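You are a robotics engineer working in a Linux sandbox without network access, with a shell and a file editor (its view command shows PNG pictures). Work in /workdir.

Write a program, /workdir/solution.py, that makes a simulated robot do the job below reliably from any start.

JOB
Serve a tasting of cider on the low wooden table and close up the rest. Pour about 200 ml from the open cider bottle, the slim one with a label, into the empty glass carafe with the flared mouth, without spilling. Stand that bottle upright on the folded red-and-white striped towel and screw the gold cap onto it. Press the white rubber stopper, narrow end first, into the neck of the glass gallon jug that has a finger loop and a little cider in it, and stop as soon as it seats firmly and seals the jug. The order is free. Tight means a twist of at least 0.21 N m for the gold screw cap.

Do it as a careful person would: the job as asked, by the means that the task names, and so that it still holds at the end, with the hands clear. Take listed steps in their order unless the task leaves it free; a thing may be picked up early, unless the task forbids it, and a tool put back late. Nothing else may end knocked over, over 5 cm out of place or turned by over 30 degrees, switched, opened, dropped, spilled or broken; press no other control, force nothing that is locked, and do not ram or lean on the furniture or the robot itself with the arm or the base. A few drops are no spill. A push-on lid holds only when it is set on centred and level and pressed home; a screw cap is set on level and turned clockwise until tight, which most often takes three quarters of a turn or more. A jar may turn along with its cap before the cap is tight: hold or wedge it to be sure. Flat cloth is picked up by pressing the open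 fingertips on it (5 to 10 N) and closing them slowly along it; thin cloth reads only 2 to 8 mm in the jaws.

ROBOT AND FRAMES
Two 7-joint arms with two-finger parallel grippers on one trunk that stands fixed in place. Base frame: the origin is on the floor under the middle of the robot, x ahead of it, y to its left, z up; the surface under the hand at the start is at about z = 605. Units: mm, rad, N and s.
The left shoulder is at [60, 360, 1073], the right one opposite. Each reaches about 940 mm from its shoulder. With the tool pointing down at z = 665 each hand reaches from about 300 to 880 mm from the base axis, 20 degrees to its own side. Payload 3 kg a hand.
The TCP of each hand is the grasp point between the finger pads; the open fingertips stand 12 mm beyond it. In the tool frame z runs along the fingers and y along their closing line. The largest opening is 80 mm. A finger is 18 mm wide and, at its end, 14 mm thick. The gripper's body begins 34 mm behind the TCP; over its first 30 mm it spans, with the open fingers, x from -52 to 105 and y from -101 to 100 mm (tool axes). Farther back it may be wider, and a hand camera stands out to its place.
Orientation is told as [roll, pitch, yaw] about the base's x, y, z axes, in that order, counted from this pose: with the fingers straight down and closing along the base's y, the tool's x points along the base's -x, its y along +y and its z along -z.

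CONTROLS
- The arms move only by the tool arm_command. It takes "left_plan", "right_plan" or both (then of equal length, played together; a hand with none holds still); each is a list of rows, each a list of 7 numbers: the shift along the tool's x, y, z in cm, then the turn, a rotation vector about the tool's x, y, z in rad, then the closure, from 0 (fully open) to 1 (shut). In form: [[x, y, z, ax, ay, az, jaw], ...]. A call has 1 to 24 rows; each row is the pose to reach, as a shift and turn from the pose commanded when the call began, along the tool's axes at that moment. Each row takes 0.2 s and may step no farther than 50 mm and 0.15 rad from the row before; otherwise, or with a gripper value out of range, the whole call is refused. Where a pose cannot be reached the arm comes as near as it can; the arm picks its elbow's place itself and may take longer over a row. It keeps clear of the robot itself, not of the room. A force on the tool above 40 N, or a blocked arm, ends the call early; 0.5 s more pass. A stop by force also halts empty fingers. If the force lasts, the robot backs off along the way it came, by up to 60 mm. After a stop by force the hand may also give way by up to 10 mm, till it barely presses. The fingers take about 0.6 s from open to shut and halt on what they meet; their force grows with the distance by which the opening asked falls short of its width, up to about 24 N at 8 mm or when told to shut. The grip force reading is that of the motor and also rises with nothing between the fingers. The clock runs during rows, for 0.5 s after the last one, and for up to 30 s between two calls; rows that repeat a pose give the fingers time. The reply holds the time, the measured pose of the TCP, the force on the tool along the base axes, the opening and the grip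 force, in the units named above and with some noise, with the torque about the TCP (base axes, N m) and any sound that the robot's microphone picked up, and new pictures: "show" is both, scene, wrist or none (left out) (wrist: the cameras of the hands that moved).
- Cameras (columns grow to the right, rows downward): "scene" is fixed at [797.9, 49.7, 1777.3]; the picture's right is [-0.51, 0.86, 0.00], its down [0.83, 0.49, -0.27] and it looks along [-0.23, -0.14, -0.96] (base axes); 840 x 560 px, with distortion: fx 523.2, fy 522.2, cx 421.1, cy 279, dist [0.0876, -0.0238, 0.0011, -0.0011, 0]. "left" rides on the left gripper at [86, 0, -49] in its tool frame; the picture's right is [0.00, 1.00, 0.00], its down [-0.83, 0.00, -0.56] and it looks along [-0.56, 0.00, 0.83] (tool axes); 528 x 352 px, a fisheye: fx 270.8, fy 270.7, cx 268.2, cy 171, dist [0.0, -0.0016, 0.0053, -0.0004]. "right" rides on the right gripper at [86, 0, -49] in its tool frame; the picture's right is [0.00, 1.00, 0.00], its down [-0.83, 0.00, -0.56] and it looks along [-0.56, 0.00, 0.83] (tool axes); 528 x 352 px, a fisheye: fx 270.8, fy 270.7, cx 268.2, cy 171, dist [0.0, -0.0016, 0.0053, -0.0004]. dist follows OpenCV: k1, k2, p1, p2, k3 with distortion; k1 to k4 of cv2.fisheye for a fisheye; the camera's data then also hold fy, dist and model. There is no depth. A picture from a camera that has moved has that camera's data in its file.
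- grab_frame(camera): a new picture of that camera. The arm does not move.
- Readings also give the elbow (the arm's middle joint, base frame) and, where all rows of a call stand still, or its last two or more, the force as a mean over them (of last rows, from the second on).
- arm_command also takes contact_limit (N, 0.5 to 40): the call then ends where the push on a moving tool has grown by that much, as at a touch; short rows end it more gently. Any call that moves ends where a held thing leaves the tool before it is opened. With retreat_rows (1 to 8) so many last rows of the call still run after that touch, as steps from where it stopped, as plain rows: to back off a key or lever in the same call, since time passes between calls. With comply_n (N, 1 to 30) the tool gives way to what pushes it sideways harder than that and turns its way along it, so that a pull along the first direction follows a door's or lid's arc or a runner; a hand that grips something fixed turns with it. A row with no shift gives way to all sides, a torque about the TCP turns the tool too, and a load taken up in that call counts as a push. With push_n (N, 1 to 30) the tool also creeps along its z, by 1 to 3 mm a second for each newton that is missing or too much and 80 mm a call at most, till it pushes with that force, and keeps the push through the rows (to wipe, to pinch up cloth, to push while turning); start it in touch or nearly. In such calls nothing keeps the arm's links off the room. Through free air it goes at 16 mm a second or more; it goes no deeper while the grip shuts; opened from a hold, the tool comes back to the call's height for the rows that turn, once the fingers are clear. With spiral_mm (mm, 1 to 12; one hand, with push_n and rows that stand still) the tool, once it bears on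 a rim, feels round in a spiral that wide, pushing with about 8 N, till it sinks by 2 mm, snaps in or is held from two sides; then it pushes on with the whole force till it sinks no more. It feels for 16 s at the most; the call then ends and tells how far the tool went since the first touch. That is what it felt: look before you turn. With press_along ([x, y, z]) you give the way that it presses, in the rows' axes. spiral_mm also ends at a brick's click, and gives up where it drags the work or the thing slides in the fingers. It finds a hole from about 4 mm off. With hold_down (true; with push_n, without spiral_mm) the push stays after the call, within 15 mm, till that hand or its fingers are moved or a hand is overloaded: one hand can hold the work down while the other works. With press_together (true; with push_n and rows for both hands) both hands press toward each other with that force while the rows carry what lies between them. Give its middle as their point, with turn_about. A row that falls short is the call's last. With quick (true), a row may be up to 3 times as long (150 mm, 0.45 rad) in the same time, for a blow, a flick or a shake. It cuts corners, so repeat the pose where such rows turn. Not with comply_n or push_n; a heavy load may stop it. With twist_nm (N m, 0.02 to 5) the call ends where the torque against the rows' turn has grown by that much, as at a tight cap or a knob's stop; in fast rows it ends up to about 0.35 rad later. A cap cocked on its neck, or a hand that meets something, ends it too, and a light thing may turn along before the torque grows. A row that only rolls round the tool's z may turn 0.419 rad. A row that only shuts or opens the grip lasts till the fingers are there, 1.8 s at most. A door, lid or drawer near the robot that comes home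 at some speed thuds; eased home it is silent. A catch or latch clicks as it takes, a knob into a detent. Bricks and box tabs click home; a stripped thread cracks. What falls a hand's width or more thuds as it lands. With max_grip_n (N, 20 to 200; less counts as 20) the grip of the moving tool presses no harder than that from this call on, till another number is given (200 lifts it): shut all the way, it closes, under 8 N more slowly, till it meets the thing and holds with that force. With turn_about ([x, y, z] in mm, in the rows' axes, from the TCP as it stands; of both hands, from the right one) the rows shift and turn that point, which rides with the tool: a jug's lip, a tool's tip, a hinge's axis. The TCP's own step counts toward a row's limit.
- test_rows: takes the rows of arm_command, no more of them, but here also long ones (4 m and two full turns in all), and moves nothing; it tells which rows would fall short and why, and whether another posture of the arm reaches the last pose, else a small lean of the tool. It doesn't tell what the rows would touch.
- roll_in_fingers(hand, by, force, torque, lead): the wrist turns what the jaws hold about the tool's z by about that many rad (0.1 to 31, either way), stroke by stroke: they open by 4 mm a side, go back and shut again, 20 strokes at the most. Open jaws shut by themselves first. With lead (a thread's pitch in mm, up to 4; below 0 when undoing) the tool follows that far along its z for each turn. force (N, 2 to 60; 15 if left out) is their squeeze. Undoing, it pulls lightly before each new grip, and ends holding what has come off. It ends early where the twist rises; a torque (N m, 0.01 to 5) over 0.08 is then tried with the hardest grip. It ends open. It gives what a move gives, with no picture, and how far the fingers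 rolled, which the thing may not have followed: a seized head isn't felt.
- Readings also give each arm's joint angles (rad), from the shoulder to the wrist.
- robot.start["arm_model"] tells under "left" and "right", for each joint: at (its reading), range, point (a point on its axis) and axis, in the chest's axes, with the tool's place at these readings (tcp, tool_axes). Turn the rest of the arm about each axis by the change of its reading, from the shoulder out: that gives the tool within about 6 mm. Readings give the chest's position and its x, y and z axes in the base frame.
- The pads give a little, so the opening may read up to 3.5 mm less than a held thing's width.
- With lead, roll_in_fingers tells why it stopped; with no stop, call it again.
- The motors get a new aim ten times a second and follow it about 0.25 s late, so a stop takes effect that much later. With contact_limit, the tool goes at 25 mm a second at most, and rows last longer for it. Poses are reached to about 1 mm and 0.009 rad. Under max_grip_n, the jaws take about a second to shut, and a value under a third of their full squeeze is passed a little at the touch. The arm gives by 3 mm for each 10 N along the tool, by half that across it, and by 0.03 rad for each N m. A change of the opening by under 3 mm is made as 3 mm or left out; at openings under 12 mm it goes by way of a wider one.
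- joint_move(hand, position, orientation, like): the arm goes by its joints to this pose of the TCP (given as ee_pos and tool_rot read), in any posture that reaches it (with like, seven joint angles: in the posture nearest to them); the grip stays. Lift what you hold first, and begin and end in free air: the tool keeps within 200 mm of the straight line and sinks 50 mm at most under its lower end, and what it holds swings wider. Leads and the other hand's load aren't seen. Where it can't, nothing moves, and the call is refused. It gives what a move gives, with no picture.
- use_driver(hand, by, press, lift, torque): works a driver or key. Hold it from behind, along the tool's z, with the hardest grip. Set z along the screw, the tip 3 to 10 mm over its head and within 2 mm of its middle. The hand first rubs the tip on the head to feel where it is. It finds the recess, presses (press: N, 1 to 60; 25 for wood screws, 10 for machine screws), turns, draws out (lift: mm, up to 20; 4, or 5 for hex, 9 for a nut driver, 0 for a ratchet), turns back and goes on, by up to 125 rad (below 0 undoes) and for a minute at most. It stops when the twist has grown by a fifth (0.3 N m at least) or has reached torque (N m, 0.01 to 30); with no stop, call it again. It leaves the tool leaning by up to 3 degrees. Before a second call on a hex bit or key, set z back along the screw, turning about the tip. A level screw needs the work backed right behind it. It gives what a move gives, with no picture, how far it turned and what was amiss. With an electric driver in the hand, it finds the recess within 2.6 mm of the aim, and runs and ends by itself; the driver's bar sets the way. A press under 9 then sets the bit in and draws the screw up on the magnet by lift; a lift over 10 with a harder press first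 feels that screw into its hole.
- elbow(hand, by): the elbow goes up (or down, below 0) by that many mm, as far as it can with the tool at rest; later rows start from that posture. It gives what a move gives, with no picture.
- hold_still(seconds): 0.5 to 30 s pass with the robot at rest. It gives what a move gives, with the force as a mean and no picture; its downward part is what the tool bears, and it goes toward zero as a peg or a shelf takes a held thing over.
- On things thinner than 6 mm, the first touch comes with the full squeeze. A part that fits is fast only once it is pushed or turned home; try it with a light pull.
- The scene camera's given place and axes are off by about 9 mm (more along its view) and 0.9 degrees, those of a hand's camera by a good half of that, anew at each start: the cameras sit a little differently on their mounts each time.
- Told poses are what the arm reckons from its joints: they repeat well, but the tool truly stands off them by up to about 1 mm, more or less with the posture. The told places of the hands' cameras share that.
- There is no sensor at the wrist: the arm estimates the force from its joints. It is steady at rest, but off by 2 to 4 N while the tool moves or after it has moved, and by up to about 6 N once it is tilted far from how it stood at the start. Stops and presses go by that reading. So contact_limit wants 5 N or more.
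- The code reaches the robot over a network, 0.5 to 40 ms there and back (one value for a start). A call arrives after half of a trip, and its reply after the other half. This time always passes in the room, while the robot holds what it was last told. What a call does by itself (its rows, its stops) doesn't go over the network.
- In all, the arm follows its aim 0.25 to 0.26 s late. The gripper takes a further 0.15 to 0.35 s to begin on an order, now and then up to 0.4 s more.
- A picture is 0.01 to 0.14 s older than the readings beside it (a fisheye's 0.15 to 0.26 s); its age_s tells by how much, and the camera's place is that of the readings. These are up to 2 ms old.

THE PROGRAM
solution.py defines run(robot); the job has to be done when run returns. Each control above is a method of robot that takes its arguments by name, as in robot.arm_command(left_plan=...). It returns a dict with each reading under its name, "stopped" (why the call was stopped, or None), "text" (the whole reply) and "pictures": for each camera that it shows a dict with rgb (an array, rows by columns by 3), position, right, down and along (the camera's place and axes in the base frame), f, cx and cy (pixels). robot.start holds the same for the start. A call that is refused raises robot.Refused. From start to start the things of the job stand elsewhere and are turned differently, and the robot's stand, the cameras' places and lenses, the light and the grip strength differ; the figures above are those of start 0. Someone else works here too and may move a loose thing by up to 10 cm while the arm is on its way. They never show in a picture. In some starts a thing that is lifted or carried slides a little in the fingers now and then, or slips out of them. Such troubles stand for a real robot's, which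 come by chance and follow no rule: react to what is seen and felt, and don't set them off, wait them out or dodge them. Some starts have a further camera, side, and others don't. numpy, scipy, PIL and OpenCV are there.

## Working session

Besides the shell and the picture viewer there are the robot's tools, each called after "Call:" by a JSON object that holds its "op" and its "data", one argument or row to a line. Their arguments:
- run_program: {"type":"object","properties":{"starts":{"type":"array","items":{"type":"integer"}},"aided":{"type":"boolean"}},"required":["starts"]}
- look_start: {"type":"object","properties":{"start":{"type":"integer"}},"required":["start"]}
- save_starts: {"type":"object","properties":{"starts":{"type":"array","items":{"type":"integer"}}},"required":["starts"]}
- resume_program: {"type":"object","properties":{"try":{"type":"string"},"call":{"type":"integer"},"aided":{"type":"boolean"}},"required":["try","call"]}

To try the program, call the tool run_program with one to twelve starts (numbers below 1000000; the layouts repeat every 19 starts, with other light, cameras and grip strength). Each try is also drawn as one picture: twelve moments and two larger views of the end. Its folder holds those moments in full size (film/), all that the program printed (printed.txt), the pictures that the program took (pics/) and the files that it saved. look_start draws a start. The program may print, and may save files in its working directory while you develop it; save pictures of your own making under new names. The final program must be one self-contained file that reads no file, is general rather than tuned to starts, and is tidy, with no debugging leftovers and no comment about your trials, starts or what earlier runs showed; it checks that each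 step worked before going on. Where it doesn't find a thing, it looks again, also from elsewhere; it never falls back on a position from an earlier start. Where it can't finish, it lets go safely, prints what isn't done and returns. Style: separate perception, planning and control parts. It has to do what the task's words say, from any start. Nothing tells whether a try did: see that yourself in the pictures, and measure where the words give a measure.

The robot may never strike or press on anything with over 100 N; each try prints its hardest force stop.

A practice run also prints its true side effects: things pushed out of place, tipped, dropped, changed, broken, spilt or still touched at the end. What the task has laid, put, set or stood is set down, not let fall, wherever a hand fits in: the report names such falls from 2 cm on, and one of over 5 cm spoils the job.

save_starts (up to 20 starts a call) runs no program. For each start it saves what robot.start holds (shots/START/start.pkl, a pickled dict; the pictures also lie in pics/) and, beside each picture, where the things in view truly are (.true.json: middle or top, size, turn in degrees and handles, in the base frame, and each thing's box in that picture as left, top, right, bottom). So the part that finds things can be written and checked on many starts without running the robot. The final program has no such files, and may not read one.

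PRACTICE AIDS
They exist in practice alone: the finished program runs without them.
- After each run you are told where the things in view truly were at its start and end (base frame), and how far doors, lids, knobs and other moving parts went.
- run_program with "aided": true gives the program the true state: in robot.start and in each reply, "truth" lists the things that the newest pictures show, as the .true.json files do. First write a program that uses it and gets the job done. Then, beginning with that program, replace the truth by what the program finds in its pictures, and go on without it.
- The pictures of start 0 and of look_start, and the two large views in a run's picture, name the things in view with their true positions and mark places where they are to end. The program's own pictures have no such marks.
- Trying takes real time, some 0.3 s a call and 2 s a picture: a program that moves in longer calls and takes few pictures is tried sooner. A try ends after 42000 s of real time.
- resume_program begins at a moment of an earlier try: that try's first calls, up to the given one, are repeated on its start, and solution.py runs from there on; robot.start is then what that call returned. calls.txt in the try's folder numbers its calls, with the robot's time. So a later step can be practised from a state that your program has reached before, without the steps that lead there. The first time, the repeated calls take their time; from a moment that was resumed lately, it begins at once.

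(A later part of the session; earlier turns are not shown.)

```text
[ 325.5 #220] confirm ('towel', array([714., 232.]), np.float32(0.75)) cpu 0.1
[ 331.7 #222] arm_command glide<lower<lower_bottle<stand_on_towel STOP stopped in row 7 (left hand): the force on the tool changed by as much as was asked; the c HEARD None [711.2 234.6 753.2] [ 557.7 -345.4 1123.1] {}
[ 332.9 #223] arm_command glide<lower<lower_bottle<stand_on_towel STOP stopped in row 3 (left hand): the force on the tool changed by as much as was asked; the c HEARD None [711.1 234.8 753.2] [ 557.6 -345.5 1123.2] {}
[ 332.9 #223] lower (True, array([711.1, 234.8, 753.2])) cpu 0.0
[ 332.9 #224] TRUE cap [713. 233. 945.] -> [713. 233. 897.] tilt 0 [889.0, 905.0] tcp [711. 235. 753.] [ 558. -346. 1123.] view<check_hold<lower_bottle<stand_on_towel
[ 332.9 #224] lower_bottle  cpu 0.0
[ 334.7 #225] leave [710.8 235.4 753.7] [-0.2  1.   2.1] 80.1
[ 337.0 #226] leave [699.4 244.5 743.5] [ 1.6 -1.   1.5] 80.1
[ 338.6 #227] leave [698.3 244.4 763. ] [ 1.4 -0.9  1. ] 80.1
[ 340.3 #228] leave [665.  274.  773.1] [ 2.5 -1.1  0.5] 80.1
[ 342.8 #229] leave [ 664.9  273.6 1000.5] [ 1.1 -0.7  0.2] 80.1
[ 342.8 #229] leave_bottle  cpu 0.0
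[ 348.9 #234] TRUE bottle [712. 233. 762.] -> [712. 233. 758.] tilt 0 [618.0, 898.0] tcp [ 557.  345. 1124.] [ 558. -346. 1123.] view<review<stand_on_towel
[ 348.9 #234] TRUE cap [713. 233. 897.] -> [712. 233. 893.] tilt 0 [885.0, 901.0] tcp [ 557.  345. 1124.] [ 558. -346. 1123.] view<review<stand_on_towel
[ 348.9 #235] confirm ('bottle', array([711.58, 233.42]), np.float64(0.91)) cpu 0.0
[ 348.9 #235] confirm ('towel', array([714., 232.]), np.float32(0.89)) cpu 0.1
[ 348.9 #235] stand_on_towel  cpu 1.0
[ 348.9 #235] empty_hands  cpu 0.0
[ 348.9 #235] END

start 202: the program ran to its end; ended at 370 s after 240 calls; force stops 0; side effects: none; picture: runs/026_start202/film.png
truly, at the start (base frame, mm): dry cider bottle middle [600.0, 53.0, 745.0], turned -27.0 degrees; carafe middle [726.0, -8.0, 730.0], turned 99.0 degrees; folded tea towel middle [765.0, 173.0, 613.0], turned -85.0 degrees; gallon jug with bung middle [666.0, -247.0, 757.0], turned 69.0 degrees
truly, at the end (base frame, mm): dry cider bottle middle [761.0, 174.0, 758.0], turned 17.0 degrees; carafe middle [726.0, -8.0, 730.0], turned 99.0 degrees; folded tea towel middle [765.0, 173.0, 611.0], turned -85.0 degrees; gallon jug with bung middle [666.0, -247.0, 757.0], turned 69.0 degrees; rubber bung middle [666.0, -247.0, 914.0], turned 50.0 degrees; gold screw cap middle [761.0, 174.0, 893.0], turned 130.0 degrees
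d by as much as was asked; the c HEARD None [559.2  90.4 786.6] [ 557.4 -344.6 1123.5] {}
[ 332.9 #211] lower (True, array([559.2,  90.4, 786.6])) cpu 0.0
[ 332.9 #212] lower_bottle  cpu 0.0
[ 339.5 #215] take_hold ('bottle', True, 72.3, 32.1, array([559. ,  90.2, 734.7])) cpu 0.0
[ 339.5 #216] TRUE hold bottle [-10.3  -0.5   3.1] tilt 1 z [605.0, 886.0]
[ 341.2 #218] TRUE cap [560.  87. 880.] -> [560.  86. 931.] tilt 1 [923.0, 939.0] tcp [559.  90. 785.] [ 558. -345. 1123.] view<check_hold<lift<lift_off<ready_to_carry
[ 341.2 #219] bottle_slide -1.0 cpu 0.0
[ 342.3 #221] plan_standing (7, array([25.51]), array([0.58])) cpu 0.1
[ 345.5 #223] TRUE cap [560.  86. 931.] -> [763. 173. 947.] tilt 1 [939.0, 955.0] tcp [760. 176. 801.] [ 558. -345. 1123.] view<check_hold<carry_bottle<stand_on_towel
[ 346.5 #225] confirm ('towel', array([762., 168.]), np.float32(0.49)) cpu 0.1
[ 352.8 #227] arm_command glide<lower<lower_bottle<stand_on_towel STOP stopped in row 8 (left hand): the force on the tool changed by as much as was asked; the c HEARD None [760.2 176.2 751.3] [ 557.6 -344.6 1123.4] {}
[ 354.1 #228] arm_command glide<lower<lower_bottle<stand_on_towel STOP stopped in row 4 (left hand): the force on the tool changed by as much as was asked; the c HEARD None [760.1 176.5 751.2] [ 557.5 -344.6 1123.4] {}
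[ 354.1 #228] lower (True, array([760.1, 176.5, 751.2])) cpu 0.0
[ 354.1 #229] TRUE cap [763. 173. 947.] -> [763. 174. 897.] tilt 1 [889.0, 905.0] tcp [760. 176. 751.] [ 558. -345. 1123.] view<check_hold<lower_bottle<stand_on_towel
[ 354.1 #229] lower_bottle  cpu 0.0
[ 356.1 #230] leave [760.  177.2 751.5] [ 0.1  5.3 -2.4] 80.1
[ 358.2 #231] leave [752.2 189.6 742.1] [ 1.3  5.  -1. ] 80.1
[ 359.7 #232] leave [751.9 189.6 761.1] [-0.3  5.8 -4.1] 80.1
[ 361.4 #233] leave [730.7 229.5 770.5] [ 2.   2.4 -2.3] 80.1
[ 363.9 #234] leave [ 730.7  228.5 1000.9] [ 0.9  3.3 -4.1] 80.1
[ 363.9 #234] leave_bottle  cpu 0.0
[ 369.5 #239] TRUE bottle [762. 174. 762.] -> [761. 174. 758.] tilt 0 [618.0, 898.0] tcp [ 558.  345. 1124.] [ 557. -345. 1123.] view<review<stand_on_towel
[ 369.5 #239] TRUE cap [763. 174. 897.] -> [761. 174. 893.] tilt 0 [885.0, 901.0] tcp [ 558.  345. 1124.] [ 557. -345. 1123.] view<review<stand_on_towel
[ 369.5 #240] confirm ('bottle', array([760.79, 173.73]), np.float64(0.79)) cpu 0.0
[ 369.5 #240] confirm ('towel', array([762., 172.]), np.float32(0.74)) cpu 0.1
[ 369.5 #240] stand_on_towel  cpu 1.2
[ 369.5 #240] empty_hands  cpu 0.0
[ 369.5 #240] END

start 203: the program ran to its end; ended at 369 s after 231 calls; force stops 0; side effects: none; picture: runs/026_start203/film.png
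truly, at the start (base frame, mm): dry cider bottle middle [419.0, 205.0, 745.0], turned 73.0 degrees; carafe middle [578.0, 87.0, 730.0], turned 25.0 degrees; folded tea towel middle [702.0, 287.0, 613.0], turned -39.0 degrees; gallon jug with bung middle [547.0, -111.0, 757.0], turned -20.0 degrees
truly, at the end (base frame, mm): dry cider bottle middle [702.0, 283.0, 757.0], turned 103.0 degrees; carafe middle [578.0, 87.0, 730.0], turned 25.0 degrees; folded tea towel middle [702.0, 287.0, 611.0], turned -39.0 degrees; gallon jug with bung middle [547.0, -111.0, 757.0], turned -20.0 degrees; gold screw cap middle [702.0, 283.0, 893.0], turned -109.0 degrees; rubber bung middle [547.0, -111.0, 914.0], turned 79.0 degrees
ose to the torque asked for HEARD None [468.2 179.2 735.1] [468.2 175.9 889.5] {'fingers rolled': 0.559, 'strokes': 2}
[ 333.6 #204] screw_tight  cpu 0.0
[ 333.6 #204] cap_bottle  cpu 3.8
[ 333.6 #205] TRUE cap [468. 177. 884.] -> [468. 177. 880.] tilt 0 [872.0, 888.0] tcp [468. 179. 735.] [468. 176. 890.] view<check_hold<regroup
[ 333.6 #205] take_bottle  cpu 0.0
[ 341.2 #210] TRUE cap [468. 177. 880.] -> [468. 177. 930.] tilt 0 [922.0, 938.0] tcp [468. 179. 785.] [ 557. -345. 1123.] view<check_hold<lift<lift_off<ready_to_carry
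[ 341.2 #211] bottle_slide 0.5 cpu 0.0
[ 342.4 #213] plan_standing (9, array([26.46]), array([0.49])) cpu 0.1
[ 346.0 #215] TRUE cap [468. 177. 930.] -> [701. 282. 947.] tilt 0 [939.0, 955.0] tcp [701. 285. 802.] [ 557. -344. 1123.] view<check_hold<carry_bottle<stand_on_towel
[ 347.1 #217] confirm ('towel', array([706., 276.]), np.float32(0.62)) cpu 0.1
[ 353.4 #219] arm_command glide<lower<lower_bottle<stand_on_towel STOP stopped in row 8 (left hand): the force on the tool changed by as much as was asked; the c HEARD None [702.2 285.1 751.9] [ 557.3 -344.6 1123.1] {}
[ 354.6 #220] arm_command glide<lower<lower_bottle<stand_on_towel STOP stopped in row 3 (left hand): the force on the tool changed by as much as was asked; the c HEARD None [702.2 285.3 751.9] [ 557.3 -344.5 1123.2] {}
[ 354.6 #220] lower (True, array([702.2, 285.3, 751.9])) cpu 0.0
[ 354.6 #221] TRUE cap [701. 282. 947.] -> [702. 283. 897.] tilt 0 [889.0, 905.0] tcp [702. 285. 752.] [ 557. -344. 1123.] view<check_hold<lower_bottle<stand_on_towel
[ 354.6 #221] lower_bottle  cpu 0.0
[ 356.2 #222] leave [702.1 285.4 753.2] [1.3 2.5 2.4] 80.0
[ 358.6 #223] leave [702.2 300.5 741.8] [ 2.  -0.4  1.3] 80.0
[ 360.1 #224] leave [702.2 301.1 762.1] [ 2.1 -0.7 -0.8] 80.0
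[ 361.8 #225] leave [701.2 345.7 771.1] [2.8 0.1 1.7] 80.0
[ 364.4 #226] leave [ 701.   345.6 1000.3] [1.9 0.3 0. ] 80.0
[ 364.4 #226] leave_bottle  cpu 0.0
[ 368.5 #230] TRUE bottle [702. 283. 762.] -> [702. 283. 757.] tilt 0 [617.0, 897.0] tcp [ 558.  345. 1124.] [ 557. -345. 1123.] view<review<stand_on_towel
[ 368.5 #230] TRUE cap [702. 283. 897.] -> [702. 283. 893.] tilt 0 [885.0, 901.0] tcp [ 558.  345. 1124.] [ 557. -345. 1123.] view<review<stand_on_towel
[ 368.5 #231] confirm ('bottle', array([702.99, 279.81]), np.float64(0.81)) cpu 0.0
[ 368.5 #231] confirm ('towel', array([706., 280.]), np.float32(0.88)) cpu 0.1
[ 368.5 #231] stand_on_towel  cpu 1.1
[ 368.5 #231] empty_hands  cpu 0.0
[ 368.5 #231] END

start 204: the program ran to its end; ended at 350 s after 226 calls; force stops 0; side effects: none; picture: runs/026_start204/film.png
truly, at the start (base frame, mm): dry cider bottle middle [429.0, 114.0, 745.0], turned -138.0 degrees; carafe middle [724.0, -47.0, 730.0], turned 137.0 degrees; folded tea towel middle [662.0, 164.0, 613.0], turned 176.0 degrees; gallon jug with bung middle [550.0, -264.0, 757.0], turned 84.0 degrees
truly, at the end (base frame, mm): dry cider bottle middle [661.0, 165.0, 758.0], turned -57.0 degrees; carafe middle [724.0, -47.0, 730.0], turned 137.0 degrees; folded tea towel middle [662.0, 164.0, 611.0], turned 176.0 degrees; gallon jug with bung middle [550.0, -264.0, 757.0], turned 84.0 degrees; rubber bung middle [550.0, -264.0, 914.0], turned 81.0 degrees; gold screw cap middle [661.0, 165.0, 893.0], turned 140.0 degrees
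 torque asked for HEARD None [514.8  89.9 735.4] [515.3  87.7 886.9] {'fingers rolled': 4.695, 'strokes': 5}
[ 315.9 #199] screw_tight  cpu 0.0
[ 315.9 #199] cap_bottle  cpu 3.7
[ 315.9 #200] TRUE cap [516.  87. 883.] -> [516.  87. 880.] tilt 0 [872.0, 888.0] tcp [515.  90. 735.] [515.  88. 887.] view<check_hold<regroup
[ 315.9 #200] take_bottle  cpu 0.0
[ 321.9 #204] TRUE cap [516.  87. 880.] -> [516.  87. 930.] tilt 0 [921.0, 938.0] tcp [515.  90. 785.] [ 557. -345. 1124.] view<check_hold<lift<lift_off<ready_to_carry
[ 321.9 #205] bottle_slide -1.0 cpu 0.0
[ 323.0 #207] plan_standing (8, array([22.06]), array([0.56])) cpu 0.1
[ 325.8 #209] TRUE cap [516.  87. 930.] -> [661. 165. 946.] tilt 0 [938.0, 954.0] tcp [659. 167. 801.] [ 557. -344. 1124.] view<check_hold<carry_bottle<stand_on_towel
[ 326.9 #211] confirm ('towel', array([658., 160.]), np.float32(1.09)) cpu 0.1
[ 333.1 #213] arm_command glide<lower<lower_bottle<stand_on_towel STOP stopped in row 7 (left hand): the force on the tool changed by as much as was asked; the c HEARD None [659.7 167.4 751.8] [ 556.9 -344.4 1123.4] {}
[ 334.2 #214] arm_command glide<lower<lower_bottle<stand_on_towel STOP stopped in row 3 (left hand): the force on the tool changed by as much as was asked; the c HEARD None [659.6 167.5 751.8] [ 556.9 -344.4 1123.5] {}
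[ 334.2 #214] lower (True, array([659.6, 167.5, 751.8])) cpu 0.0
[ 334.2 #215] TRUE cap [661. 165. 946.] -> [662. 165. 897.] tilt 0 [889.0, 905.0] tcp [660. 168. 752.] [ 557. -344. 1124.] view<check_hold<lower_bottle<stand_on_towel
[ 334.2 #215] lower_bottle  cpu 0.0
[ 335.8 #216] leave [659.6 167.4 751.9] [-1.1 -2.8 -0.5] 80.0
[ 338.1 #217] leave [649.  179.6 742.9] [-1.3 -3.5 -0.7] 80.0
[ 339.6 #218] leave [649.1 179.8 761.6] [-1.8 -1.5 -1. ] 80.0
[ 341.4 #219] leave [621.3 213.8 771.7] [-1.7 -3.9 -1.5] 80.0
[ 343.9 #220] leave [ 620.8  213.7 1000.1] [-1.3 -4.5 -0.6] 80.0
[ 343.9 #220] leave_bottle  cpu 0.0
[ 349.9 #225] TRUE bottle [661. 165. 762.] -> [661. 165. 758.] tilt 0 [618.0, 898.0] tcp [ 557.  345. 1124.] [ 557. -344. 1124.] view<review<stand_on_towel
[ 349.9 #225] TRUE cap [662. 165. 897.] -> [661. 165. 893.] tilt 0 [885.0, 901.0] tcp [ 557.  345. 1124.] [ 557. -344. 1124.] view<review<stand_on_towel
[ 349.9 #226] confirm ('bottle', array([659.52, 165.44]), np.float64(1.08)) cpu 0.0
[ 349.9 #226] confirm ('towel', array([662., 160.]), np.float32(1.01)) cpu 0.1
[ 349.9 #226] stand_on_towel  cpu 0.9
[ 349.9 #226] empty_hands  cpu 0.0
[ 349.9 #226] END

start 205: the program ran to its end; ended at 360 s after 233 calls; force stops 1, the hardest at 40 N; side effects: none; picture: runs/026_start205/film.png
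truly, at the start (base frame, mm): dry cider bottle middle [583.0, 283.0, 745.0], turned -61.0 degrees; carafe middle [601.0, -10.0, 730.0], turned 4.0 degrees; folded tea towel middle [808.0, 172.0, 613.0], turned -35.0 degrees; gallon jug with bung middle [497.0, -324.0, 757.0], turned -104.0 degrees
truly, at the end (base frame, mm): dry cider bottle middle [804.0, 170.0, 758.0], turned -22.0 degrees; carafe middle [601.0, -10.0, 730.0], turned 4.0 degrees; folded tea towel middle [808.0, 172.0, 611.0], turned -35.0 degrees; gallon jug with bung middle [497.0, -324.0, 757.0], turned -104.0 degrees; rubber bung middle [497.0, -324.0, 914.0], turned 50.0 degrees; gold screw cap middle [804.0, 170.0, 893.0], turned 137.0 degrees
[514. 135. 757.] [ 557. -346. 1124.] view<check_hold<lower_bottle<lift_off<ready_to_carry
[ 325.2 #205] lower_bottle  cpu 0.0
[ 330.1 #208] take_hold ('bottle', True, 73.9, 29.4, array([513.9, 134.9, 735.1])) cpu 0.0
[ 330.1 #209] TRUE hold bottle [-9.9 -0.2  1.9] tilt 0 z [605.0, 885.0]
[ 331.9 #211] TRUE cap [514. 133. 881.] -> [516. 133. 930.] tilt 0 [922.0, 938.0] tcp [515. 135. 785.] [ 557. -346. 1124.] view<check_hold<lift<lift_off<ready_to_carry
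[ 331.9 #212] bottle_slide -1.0 cpu 0.0
[ 332.9 #214] plan_standing (6, array([27.7]), array([0.48])) cpu 0.1
[ 337.0 #216] TRUE hold bottle [-6.3 -0.4  2.2] tilt 0 z [669.0, 949.0]
[ 337.0 #216] TRUE cap [516. 133. 930.] -> [804. 168. 944.] tilt 0 [936.0, 952.0] tcp [803. 171. 803.] [ 557. -346. 1124.] view<check_hold<carry_bottle<stand_on_towel
[ 338.0 #218] confirm ('towel', array([806., 168.]), np.float32(1.09)) cpu 0.1
[ 344.0 #220] arm_command glide<lower<lower_bottle<stand_on_towel STOP stopped in row 7 (left hand): the force on the tool changed by as much as was asked; the c HEARD None [803.3 171.5 755.5] [ 557.1 -345.6 1123.4] {}
[ 345.2 #221] arm_command glide<lower<lower_bottle<stand_on_towel STOP stopped in row 4 (left hand): the force on the tool changed by as much as was asked; the c HEARD None [803.1 171.8 755.5] [ 557.1 -345.6 1123.4] {}
[ 345.2 #221] lower (True, array([803.1, 171.8, 755.5])) cpu 0.0
[ 345.2 #222] TRUE cap [804. 168. 944.] -> [803. 168. 897.] tilt 0 [889.0, 905.0] tcp [803. 172. 756.] [ 557. -346. 1123.] view<check_hold<lower_bottle<stand_on_towel
[ 345.2 #222] lower_bottle  cpu 0.0
[ 346.8 #223] leave [803.7 171.9 756.2] [0.4 2.4 1.6] 80.0
[ 349.2 #224] leave [794.6 185.2 745.6] [ 1.4 -1.   1.3] 80.0
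[ 350.7 #225] leave [795.  185.4 765.6] [ 0.7 -0.6  0.6] 80.0
[ 352.4 #226] leave [773.3 224.  775. ] [ 1.5 -0.5  2.2] 80.0
[ 354.9 #227] leave [ 772.8  223.3 1000.3] [ 1.6 -0.2  1.2] 80.0
[ 354.9 #227] leave_bottle  cpu 0.0
[ 360.3 #232] TRUE bottle [804. 169. 762.] -> [804. 170. 758.] tilt 0 [618.0, 898.0] tcp [ 558.  346. 1124.] [ 557. -346. 1124.] view<review<stand_on_towel
[ 360.3 #232] TRUE cap [803. 168. 897.] -> [804. 170. 893.] tilt 0 [885.0, 901.0] tcp [ 558.  346. 1124.] [ 557. -346. 1124.] view<review<stand_on_towel
[ 360.3 #233] confirm ('bottle', array([802.96, 170.8 ]), np.float64(0.85)) cpu 0.0
[ 360.3 #233] confirm ('towel', array([806., 172.]), np.float32(1.02)) cpu 0.1
[ 360.3 #233] stand_on_towel  cpu 1.0
[ 360.3 #233] empty_hands  cpu 0.0
[ 360.3 #233] END

start 206: the program did not end by itself; ended at 171 s after 120 calls; force stops 0; side effects: cider is still touched; picture: runs/026_start206/film.png
truly, at the start (base frame, mm): dry cider bottle middle [573.0, 240.0, 745.0], turned 146.0 degrees; carafe middle [566.0, -33.0, 730.0], turned -166.0 degrees; folded tea towel middle [754.0, 259.0, 613.0], turned -105.0 degrees; gallon jug with bung middle [656.0, -215.0, 757.0], turned 163.0 degrees
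truly, at the end (base frame, mm): dry cider bottle middle [574.0, 240.0, 795.0], turned 146.0 degrees; carafe middle [566.0, -33.0, 730.0], turned -166.0 degrees; folded tea towel middle [754.0, 259.0, 613.0], turned -105.0 degrees; gallon jug with bung middle [656.0, -215.0, 757.0], turned 163.0 degrees; rubber bung middle [656.0, -215.0, 914.0], turned 60.0 degrees; gold screw cap middle [450.0, 30.0, 613.0], turned -90.0 degrees
'towel': [754.0, 256.0], 'stopper': [430.0, -132.5], 'cap': [450.0, 30.0]} cpu 26.7
[  80.8 #38] TRUE stopper None -> [ 430. -130.  622.] tilt 0 [605.0, 638.0] tcp [ 557.  345. 1124.] [ 430. -132. 1000.] view<review<inspect_closure<take_closure<stopper_jug
[  80.8 #38] TRUE cap None -> [450.  30. 613.] tilt 0 [605.0, 621.0] tcp [ 557.  345. 1124.] [ 430. -132. 1000.] view<review<inspect_closure<take_closure<stopper_jug
[  84.4 #42] confirm ('stopper', array([ 434.5, -128. ]), np.float32(1.02)) cpu 0.0
[  84.4 #42] closure_attitude ('stopper', array([ 431.  , -130.5 ,  621.25]), array([ 0., -8.]), 0.8) cpu 0.2
[  87.7 #45] confirm ('stopper', array([ 435.5, -126. ]), np.float32(1.02)) cpu 0.0
[  87.7 #45] closure_attitude ('stopper', array([ 429.5 , -130.5 ,  621.25]), array([  0., -11.]), 0.78) cpu 0.2
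[  93.6 #48] take_hold ('stopper', True, 39.4, 25.4, array([ 429.1, -130.3,  633.1])) cpu 0.0
[  95.3 #50] TRUE hold stopper [-0.8 -0.  11.8] tilt 0 z [655.0, 688.0]
[  95.3 #50] take_closure  cpu 1.7
[ 102.2 #56] TRUE carboy None -> [ 967. -119.  819.] tilt 0 [605.0, 1033.0] tcp [ 557.  345. 1124.] [ 656. -216.  983.] view<review<find_rim<set_on_mouth<stopper_jug
[ 111.2 #62] crossed_bearings (array([ 656.85, -215.46]), np.float64(1.36)) cpu 0.0
[ 121.0 #69] arm_command glide<set_on_mouth<stopper_jug STOP stopped in row 8 (right hand): the force on the tool changed by as much as was asked; the  HEARD None [ 557.   345.4 1123.6] [ 656.7 -215.1  926.1] {}
[ 121.0 #71] set_on_mouth  cpu 1.0
[ 129.6 #76] arm_command glide<press_stopper<stopper_jug STOP stopped in row 14 (right hand): the force on the tool changed by as much as was asked; the HEARD None [ 557.   345.4 1123.7] [ 657.1 -215.2  944.3] {}
[ 139.5 #90] arm_command press_stopper<stopper_jug STOP  HEARD snap [ 556.4  345.5 1124.2] [ 657.2 -214.8  942.8] {}
[ 142.9 #93] stopper_jug  cpu 2.7
[ 147.3 #96] plan_pour (40, array([12.65]), array([0.47])) cpu 0.9
[ 153.4 #102] confirm ('bottle', array([573.25, 241.  ]), np.float64(0.71)) cpu 0.0
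[ 157.3 #106] confirm ('bottle', array([574.  , 239.25]), np.float64(0.87)) cpu 0.0
[ 160.6 #110] confirm ('bottle', array([573.25, 239.75]), np.float64(0.72)) cpu 0.0
[ 167.8 #114] take_hold ('bottle', True, 73.3, 25.8, array([573.4, 244.7, 735.1])) cpu 0.0
[ 167.8 #115] TRUE hold bottle [-9.9 -0.4  4.7] tilt 0 z [605.0, 885.0]
[ 167.8 #115] take_bottle  cpu 3.0
[ 169.5 #118] bottle_slide -1.0 cpu 0.0
[ 170.6 #120] plan_pour (5, array([12.65]), array([0.45])) cpu 0.2

start 207: the program ran to its end; ended at 347 s after 233 calls; force stops 0; side effects: none; picture: runs/026_start207/film.png
truly, at the start (base frame, mm): dry cider bottle middle [352.0, 158.0, 745.0], turned -62.0 degrees; carafe middle [512.0, 45.0, 730.0], turned -144.0 degrees; folded tea towel middle [712.0, 236.0, 613.0], turned 88.0 degrees; gallon jug with bung middle [558.0, -287.0, 757.0], turned -65.0 degrees
truly, at the end (base frame, mm): dry cider bottle middle [711.0, 234.0, 757.0], turned -22.0 degrees; carafe middle [512.0, 45.0, 730.0], turned -144.0 degrees; folded tea towel middle [712.0, 236.0, 611.0], turned 88.0 degrees; gallon jug with bung middle [558.0, -287.0, 757.0], turned -65.0 degrees; rubber bung middle [558.0, -287.0, 914.0], turned 50.0 degrees; gold screw cap middle [711.0, 234.0, 893.0], turned 177.0 degrees
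 the torque asked for HEARD None [514.8 179.8 735.7] [515.5 176.3 886.8] {'fingers rolled': 4.765, 'strokes': 4}
[ 315.1 #207] screw_tight  cpu 0.0
[ 315.1 #207] cap_bottle  cpu 3.6
[ 315.1 #208] TRUE cap [515. 178. 883.] -> [515. 177. 880.] tilt 0 [872.0, 888.0] tcp [515. 180. 736.] [516. 176. 887.] view<check_hold<regroup
[ 315.1 #208] take_bottle  cpu 0.0
[ 320.6 #212] TRUE cap [515. 177. 880.] -> [515. 178. 929.] tilt 0 [921.0, 937.0] tcp [515. 181. 784.] [ 558. -345. 1124.] view<check_hold<lift<lift_off<ready_to_carry
[ 320.6 #213] bottle_slide 8.0 cpu 0.0
[ 321.7 #215] plan_standing (8, array([24.32]), array([0.49])) cpu 0.1
[ 324.8 #217] TRUE cap [515. 178. 929.] -> [709. 233. 946.] tilt 0 [938.0, 954.0] tcp [710. 236. 801.] [ 558. -345. 1124.] view<check_hold<carry_bottle<stand_on_towel
[ 325.9 #219] confirm ('towel', array([710., 232.]), np.float32(0.31)) cpu 0.1
[ 332.0 #221] arm_command glide<lower<lower_bottle<stand_on_towel STOP stopped in row 7 (left hand): the force on the tool changed by as much as was asked; the c HEARD None [710.4 236.2 752.2] [ 557.5 -344.8 1123.6] {}
[ 333.2 #222] arm_command glide<lower<lower_bottle<stand_on_towel STOP stopped in row 4 (left hand): the force on the tool changed by as much as was asked; the c HEARD None [710.4 236.4 752.3] [ 557.5 -344.8 1123.6] {}
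[ 333.2 #222] lower (True, array([710.4, 236.4, 752.3])) cpu 0.0
[ 333.2 #223] TRUE cap [709. 233. 946.] -> [710. 233. 897.] tilt 0 [889.0, 905.0] tcp [710. 236. 752.] [ 558. -345. 1124.] view<check_hold<lower_bottle<stand_on_towel
[ 333.2 #223] lower_bottle  cpu 0.0
[ 334.6 #224] leave [710.4 236.6 753.4] [-1.  -0.1  2.1] 79.9
[ 336.9 #225] leave [710.  251.8 742.1] [-0.9 -2.4  0.2] 79.9
[ 338.4 #226] leave [710.3 251.7 762.4] [-1.3 -2.7  1.2] 79.9
[ 340.1 #227] leave [710.  296.8 772.5] [-1.1 -3.   0.8] 79.9
[ 342.6 #228] leave [710.2 296.3 999. ] [-0.5 -1.2 -0.9] 79.9
[ 342.6 #228] leave_bottle  cpu 0.0
[ 346.8 #232] TRUE bottle [710. 234. 762.] -> [711. 234. 757.] tilt 0 [617.0, 897.0] tcp [ 557.  345. 1124.] [ 557. -345. 1124.] view<review<stand_on_towel
[ 346.8 #232] TRUE cap [710. 233. 897.] -> [711. 234. 893.] tilt 0 [885.0, 901.0] tcp [ 557.  345. 1124.] [ 557. -345. 1124.] view<review<stand_on_towel
[ 346.8 #233] confirm ('bottle', array([711.46, 232.66]), np.float64(0.91)) cpu 0.0
[ 346.8 #233] confirm ('towel', array([710., 232.]), np.float32(0.59)) cpu 0.1
[ 346.8 #233] stand_on_towel  cpu 1.1
[ 346.8 #233] empty_hands  cpu 0.0
[ 346.8 #233] END

start 208: the program ran to its end; ended at 673 s after 481 calls; force stops 0; side effects: none; picture: runs/026_start208/film.png
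truly, at the start (base frame, mm): dry cider bottle middle [560.0, 209.0, 745.0], turned -3.0 degrees; carafe middle [627.0, 10.0, 730.0], turned 13.0 degrees; folded tea towel middle [762.0, 210.0, 613.0], turned 133.0 degrees; gallon jug with bung middle [626.0, -306.0, 757.0], turned 130.0 degrees
truly, at the end (base frame, mm): dry cider bottle middle [760.0, 209.0, 758.0], turned 106.0 degrees; carafe middle [627.0, 10.0, 730.0], turned 13.0 degrees; folded tea towel middle [762.0, 210.0, 611.0], turned 133.0 degrees; gallon jug with bung middle [626.0, -306.0, 757.0], turned 130.0 degrees; rubber bung middle [626.0, -306.0, 914.0], turned 145.0 degrees
.2 -2.2] 80.1
[ 617.7 #434] leave [581.1 190.9 754.1] [-4.2 -1.1 -1.9] 80.1
[ 620.5 #435] leave [ 580.6  191.3 1000.3] [-2.8 -0.9 -2.5] 80.1
[ 620.5 #435] leave_bottle  cpu 0.0
[ 623.4 #437] !! take_closure the right arm has no free way to its work
[ 623.4 #437] !! cap_bottle the right arm has no free way to its work
Starting afresh: the right arm has no free way to its work.
Not done: capping the bottle, as the right arm has no free way to its work.
[ 623.4 #437] empty_hands  cpu 0.0
[ 623.4 #437] plan_standing (56, array([25.14]), array([0.46])) cpu 0.3
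[ 628.9 #443] confirm ('bottle', array([561.82, 130.99]), np.float64(0.62)) cpu 0.0
[ 632.8 #447] confirm ('bottle', array([560.07, 131.24]), np.float64(0.77)) cpu 0.0
[ 636.1 #451] confirm ('bottle', array([560.07, 129.74]), np.float64(0.87)) cpu 0.0
[ 644.6 #457] take_hold ('bottle', True, 72.4, 29.1, array([561.2, 134.5, 734.9])) cpu 0.0
[ 644.6 #458] TRUE hold bottle [-10.1   0.1   3.7] tilt 0 z [605.0, 885.0]
[ 644.6 #458] take_bottle  cpu 2.0
[ 646.3 #461] bottle_slide -1.0 cpu 0.0
[ 647.4 #463] plan_standing (7, array([25.29]), array([0.45])) cpu 0.1
[ 652.0 #467] confirm ('towel', array([754., 204.]), np.float32(0.75)) cpu 0.1
[ 658.3 #469] arm_command glide<lower<lower_bottle<stand_on_towel STOP stopped in row 8 (left hand): the force on the tool changed by as much as was asked; the c HEARD None [759.2 211.5 751.8] [ 557.7 -345.4 1123.5] {}
[ 659.5 #470] arm_command glide<lower<lower_bottle<stand_on_towel STOP stopped in row 3 (left hand): the force on the tool changed by as much as was asked; the c HEARD None [759.1 211.6 751.8] [ 557.7 -345.3 1123.6] {}
[ 659.5 #470] lower (True, array([759.1, 211.6, 751.8])) cpu 0.0
[ 659.5 #471] lower_bottle  cpu 0.0
[ 660.8 #472] leave [759.4 212.  752.5] [-2.3  2.   0.9] 80.1
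[ 663.1 #473] leave [749.2 223.3 742.5] [-0.5  0.3 -1.4] 80.1
[ 664.7 #474] leave [748.7 224.1 761.4] [-0.7 -1.2 -2.2] 80.1
[ 666.4 #475] leave [719.7 257.1 772.1] [-0.4 -0.8 -1.5] 80.1
[ 668.9 #476] leave [720.  257.  999.3] [-1.   0.7 -1.1] 80.1
[ 668.9 #476] leave_bottle  cpu 0.0
[ 673.5 #480] TRUE bottle [762. 209. 762.] -> [760. 209. 758.] tilt 0 [618.0, 898.0] tcp [ 557.  345. 1124.] [ 558. -345. 1124.] view<review<stand_on_towel
[ 673.5 #481] confirm ('bottle', array([761.65, 207.67]), np.float64(0.76)) cpu 0.0
[ 673.5 #481] confirm ('towel', array([762., 208.]), np.float32(1.01)) cpu 0.1
[ 673.5 #481] stand_on_towel  cpu 3.0
[ 673.5 #481] empty_hands  cpu 0.0
[ 673.5 #481] END

start 209: the program ran to its end; ended at 613 s after 390 calls; force stops 0; side effects: jug bung/cap tipped; jug bung/cap on the floor; picture: runs/026_start209/film.png
truly, at the start (base frame, mm): dry cider bottle middle [743.0, 27.0, 745.0], turned 164.0 degrees; carafe middle [627.0, -2.0, 730.0], turned 90.0 degrees; folded tea towel middle [810.0, 210.0, 613.0], turned -137.0 degrees; gallon jug with bung middle [466.0, -342.0, 757.0], turned 36.0 degrees
truly, at the end (base frame, mm): dry cider bottle middle [805.0, 211.0, 758.0], turned -177.0 degrees; carafe middle [627.0, -2.0, 730.0], turned 90.0 degrees; folded tea towel middle [810.0, 210.0, 611.0], turned -138.0 degrees; gallon jug with bung middle [466.0, -342.0, 757.0], turned 36.0 degrees; gold screw cap middle [805.0, 211.0, 893.0], turned 117.0 degrees
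he torque asked for HEARD None [557.5 133.6 734.9] [558.1 131.1 889.9] {'fingers rolled': 1.03, 'strokes': 2}
[ 577.3 #362] screw_tight  cpu 0.1
[ 577.3 #362] cap_bottle  cpu 3.8
[ 577.3 #363] TRUE cap [562. 131. 884.] -> [558. 132. 880.] tilt 0 [872.0, 888.0] tcp [558. 134. 735.] [558. 131. 890.] view<check_hold<regroup
[ 577.3 #363] take_bottle  cpu 0.0
[ 584.3 #368] TRUE cap [558. 132. 880.] -> [559. 132. 930.] tilt 0 [922.0, 938.0] tcp [558. 134. 785.] [ 557. -345. 1124.] view<check_hold<lift<lift_off<ready_to_carry
[ 584.3 #369] bottle_slide -2.5 cpu 0.0
[ 585.4 #371] plan_standing (6, array([26.8]), array([0.51])) cpu 0.1
[ 588.9 #373] TRUE cap [559. 132. 930.] -> [805. 210. 948.] tilt 0 [940.0, 956.0] tcp [804. 212. 802.] [ 557. -345. 1124.] view<check_hold<carry_bottle<stand_on_towel
[ 589.9 #375] confirm ('towel', array([814., 208.]), np.float32(0.71)) cpu 0.1
[ 596.2 #377] arm_command glide<lower<lower_bottle<stand_on_towel STOP stopped in row 8 (left hand): the force on the tool changed by as much as was asked; the c HEARD None [804.4 212.4 751.7] [ 557.2 -345.3 1124. ] {}
[ 597.5 #378] arm_command glide<lower<lower_bottle<stand_on_towel STOP stopped in row 4 (left hand): the force on the tool changed by as much as was asked; the c HEARD None [804.1 212.5 751.7] [ 557.1 -345.3 1124. ] {}
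[ 597.5 #378] lower (True, array([804.1, 212.5, 751.7])) cpu 0.0
[ 597.5 #379] TRUE cap [805. 210. 948.] -> [805. 210. 897.] tilt 0 [889.0, 905.0] tcp [804. 212. 752.] [ 557. -345. 1124.] view<check_hold<lower_bottle<stand_on_towel
[ 597.5 #379] lower_bottle  cpu 0.0
[ 599.0 #380] leave [804.  212.6 751.8] [ 3.3  0.4 -1. ] 80.1
[ 601.3 #381] leave [795.9 226.7 742.5] [ 2.6  0.5 -0.3] 80.1
[ 602.8 #382] leave [796.  225.4 761.4] [ 2.6  1.2 -0.8] 80.1
[ 604.6 #383] leave [774.2 264.7 771.8] [ 3.9 -1.5 -1.3] 80.1
[ 607.1 #384] leave [ 773.7  264.8 1000. ] [ 3.5  0.6 -1.9] 80.1
[ 607.1 #384] leave_bottle  cpu 0.0
[ 612.8 #389] TRUE bottle [805. 211. 762.] -> [805. 211. 758.] tilt 0 [618.0, 898.0] tcp [ 557.  345. 1124.] [ 557. -345. 1124.] view<review<stand_on_towel
[ 612.8 #389] TRUE cap [805. 210. 897.] -> [805. 211. 893.] tilt 0 [885.0, 901.0] tcp [ 557.  345. 1124.] [ 557. -345. 1124.] view<review<stand_on_towel
[ 612.8 #390] confirm ('bottle', array([803.76, 210.44]), np.float64(0.97)) cpu 0.0
[ 612.8 #390] confirm ('towel', array([810., 208.]), np.float32(0.81)) cpu 0.1
[ 612.8 #390] stand_on_towel  cpu 1.0
[ 612.8 #390] empty_hands  cpu 0.0
[ 612.8 #390] END
```

```bash
cd /workdir; free -m
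ls runs/026_start206 runs/026_start206/pics | head -20; tail -5 runs/026_start206/calls.txt | cut -c1-300; tail -3 runs/026_start206/printed.txt | cut -c1-300; echo; grep -vE "leave \[|closure_attitude" runs/026_start209/printed.txt | cut -c1-230 | head -90
```

```text
               total        used        free      shared  buff/cache   available
Mem:            3984         284        3794          13          61        3700
Swap:              0           0           0
runs/026_start206:
calls.txt
film
film.png
pics
printed.txt
solution.py

runs/026_start206/pics:
000_left.json
000_left.png
000_right.json
000_right.png
000_scene.json
000_scene.png
005_left.json
005_left.png
008_left.json
008_left.png
012_left.json
116 169.5 s arm_command
117 169.5 s grab_frame
118 169.6 s grab_frame
119 170.6 s hold_still
120 170.6 s grab_frame
[ 167.8 #115] take_bottle  cpu 3.0
[ 169.5 #118] bottle_slide -1.0 cpu 0.0
[ 170.6 #120] plan_pour (5, array([12.65]), array([0.45])) cpu 0.2

[   6.7 #4] TRUE bottle None -> [743.  27. 745.] tilt 0 [605.0, 885.0] tcp [ 580.  324. 1092.] [ 400. -480. 1150.] view<settled_view<sweep<survey
[   6.7 #4] TRUE carafe None -> [627.  -2. 730.] tilt 0 [605.0, 855.0] tcp [ 580.  324. 1092.] [ 400. -480. 1150.] view<settled_view<sweep<survey
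[   6.7 #4] TRUE towel None -> [810. 210. 613.] tilt 0 [605.0, 622.0] tcp [ 580.  324. 1092.] [ 400. -480. 1150.] view<settled_view<sweep<survey
[   6.7 #4] TRUE jug None -> [ 466. -342.  757.] tilt 0 [605.0, 910.0] tcp [ 580.  324. 1092.] [ 400. -480. 1150.] view<settled_view<sweep<survey
[  51.5 #33] survey {'carboy': [968.5, -119.2], 'jug': [467.0, -342.5], 'carafe': [626.8, -2.0], 'bottle': [742.5, 27.0], 'towel': [806.0, 208.0], 'stopper': [430.0, -132.5], 'cap': [450.0, 30.0]} cpu 27.0
[  81.2 #38] TRUE stopper None -> [ 430. -130.  622.] tilt 0 [605.0, 638.0] tcp [ 557.  345. 1124.] [ 430. -132. 1000.] view<review<inspect_closure<take_closure<stopper_jug
[  81.2 #38] TRUE cap None -> [450.  30. 613.] tilt 0 [605.0, 621.0] tcp [ 557.  345. 1124.] [ 430. -132. 1000.] view<review<inspect_closure<take_closure<stopper_jug
[  84.6 #42] confirm ('stopper', array([ 434.5, -125.5]), np.float32(1.02)) cpu 0.0
[  87.9 #45] confirm ('stopper', array([ 437., -123.]), np.float32(1.02)) cpu 0.0
[  95.6 #51] take_hold ('stopper', True, 39.5, 27.2, array([ 429.8, -130.7,  632.3])) cpu 0.0
[  97.3 #53] TRUE hold stopper [-0.7  0.3 10.3] tilt 0 z [656.0, 690.0]
[  97.3 #53] take_closure  cpu 1.6
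[ 100.4 #54] arm_command glide<go<rise<find_rim<set_on_mouth STOP stopped in row 13 (right hand): the held thing left the tool; the commanded pose is now th HEARD thud [ 557.3  345.1 1123.8] [ 428.2 -130.6  995.4] {}
[ 100.4 #54] !! set_on_mouth the right hand met something on its way
[ 100.4 #54] !! stopper_jug the right hand met something on its way
Starting afresh: the right hand met something on its way.
[ 102.1 #55] arm_command grip<let_go<check_hold<check_hold<regroup STOP  HEARD thud, thud [ 557.2  345.1 1123.8] [ 427.9 -130.5  995.7] {}
Starting afresh: the stopper slipped out of the fingers.
[ 102.1 #55] plan_lookout (445, np.float64(0.0)) cpu 0.2
[ 108.6 #60] TRUE carboy None -> [ 967. -118.  819.] tilt 0 [605.0, 1033.0] tcp [ 557.  345. 1124.] [ 598. -228.  946.] view<settled_view<locate<regroup
[ 109.6 #61] plan_lookout (436, np.float64(0.0)) cpu 0.2
[ 121.6 #70] plan_lookout (424, np.float64(43.755842098456384)) cpu 0.2
[ 135.2 #79] plan_lookout (435, np.float64(62.18025909681969)) cpu 0.2
[ 142.0 #84] plan_lookout (462, np.float64(77.15259753272899)) cpu 0.2
[ 152.3 #92] plan_lookout (414, np.float64(123.73130704262086)) cpu 0.2
[ 162.7 #99] !! locate the stopper was not found
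Starting afresh: the stopper was not found.
[ 173.2 #108] seems_moved stopper cpu 0.0
[ 173.2 #108] !! take_closure the stopper did not stay in place
[ 173.2 #108] !! stopper_jug the stopper did not stay in place
Starting afresh: the stopper did not stay in place.
[ 175.5 #109] plan_lookout (439, np.float64(0.0)) cpu 0.2
[ 179.2 #113] plan_lookout (444, np.float64(0.0)) cpu 0.2
[ 190.2 #121] plan_lookout (425, np.float64(55.52023102347913)) cpu 0.2
[ 202.9 #130] plan_lookout (436, np.float64(56.19945530033898)) cpu 0.2
[ 208.4 #135] plan_lookout (507, np.float64(98.7437942236096)) cpu 0.2
[ 215.4 #141] plan_lookout (426, np.float64(137.85608868943365)) cpu 0.2
[ 223.1 #147] !! locate the stopper was not found
Starting afresh: the stopper was not found.
[ 233.8 #156] seems_moved stopper cpu 0.0
[ 233.8 #156] !! take_closure the stopper did not stay in place
[ 233.8 #156] !! stopper_jug the stopper did not stay in place
Starting afresh: the stopper did not stay in place.
[ 236.1 #157] plan_lookout (468, np.float64(0.0)) cpu 0.2
[ 241.3 #161] plan_lookout (461, np.float64(0.0)) cpu 0.3
[ 253.2 #170] plan_lookout (423, np.float64(43.828378103664335)) cpu 0.2
[ 267.0 #179] plan_lookout (432, np.float64(77.12385375492616)) cpu 0.2
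[ 272.3 #184] plan_lookout (465, np.float64(77.12385375492616)) cpu 0.2
[ 281.8 #191] plan_lookout (424, np.float64(123.80329764700726)) cpu 0.2
[ 291.9 #198] !! locate the stopper was not found
Starting afresh: the stopper was not found.
[ 302.3 #207] seems_moved stopper cpu 0.0
[ 302.3 #207] !! take_closure the stopper did not stay in place
[ 302.3 #207] !! stopper_jug the stopper did not stay in place
Starting afresh: the stopper did not stay in place.
Not done: sealing the jug, as the stopper did not stay in place.
[ 304.6 #208] plan_lookout (462, np.float64(0.0)) cpu 0.2
[ 309.0 #212] plan_lookout (467, np.float64(0.0)) cpu 0.2
[ 320.9 #220] plan_lookout (414, np.float64(52.25453873065548)) cpu 0.2
[ 333.4 #229] plan_lookout (461, np.float64(81.05574341400273)) cpu 0.2
[ 340.1 #234] plan_lookout (472, np.float64(79.162297797096)) cpu 0.2
[ 350.6 #242] plan_lookout (442, np.float64(127.64609401001043)) cpu 0.2
[ 361.7 #250] !! locate the stopper was not found
Starting afresh: the stopper was not found.
[ 361.7 #250] empty_hands  cpu 0.0
[ 369.1 #254] plan_pour (32, array([6.33]), array([0.43])) cpu 0.9
[ 376.5 #261] confirm ('bottle', array([743. ,  26.5]), np.float64(0.55)) cpu 0.0
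[ 380.5 #265] confirm ('bottle', array([743.25,  27.25]), np.float64(0.68)) cpu 0.0
[ 383.9 #269] confirm ('bottle', array([745.,  27.]), np.float64(0.68)) cpu 0.0
[ 390.3 #272] take_hold ('bottle', True, 73.8, 27.4, array([743.6,  31.2, 734.8])) cpu 0.0
[ 390.3 #273] TRUE hold bottle [-10.2  -0.4   4.3] tilt 1 z [605.0, 886.0]
[ 390.3 #273] take_bottle  cpu 3.0
[ 392.0 #276] bottle_slide 2.0 cpu 0.0
[ 393.1 #278] plan_pour (4, array([12.65]), array([0.6])) cpu 0.2
[ 393.1 #278] plan_lookout (79, np.float64(-3.3333333333333335)) cpu 1.6
[ 393.1 #278] plan_lookout (86, np.float64(-3.3333333333333335)) cpu 1.3
[ 393.1 #278] plan_lookout (91, np.float64(3.416385637858131)) cpu 1.3
[ 393.1 #278] plan_lookout (79, np.float64(4.666666666666666)) cpu 1.2
[ 406.0 #283] confirm ('carafe', array([627.75,  -2.5 ]), np.float64(0.73)) cpu 0.0
[ 411.8 #288] confirm ('carafe', array([627.5 ,  -1.75]), np.float64(0.79)) cpu 0.0
[ 417.6 #292] confirm ('carafe', array([628. ,  -2.5]), np.float64(0.8)) cpu 0.0
[ 417.6 #293] bottle_slide 3.5 cpu 0.0
[ 420.4 #296] confirm ('carafe', array([627.5,  -2.5]), np.float64(0.83)) cpu 0.0
[ 420.4 #297] bottle_slide -3.5 cpu 0.0
[ 420.4 #297] cider_in_carafe (0.0, np.float64(63.7)) cpu 0.0
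[ 437.6 #306] cider_in_carafe (0.0, np.float64(64.1)) cpu 0.0
The carafe holds about 200 ml.
[ 441.5 #308] serve  cpu 10.0
[ 441.5 #309] TRUE hold bottle [-4.4 -0.5  3.5] tilt 0 z [649.0, 929.0]
[ 441.5 #309] take_bottle  cpu 0.0
```

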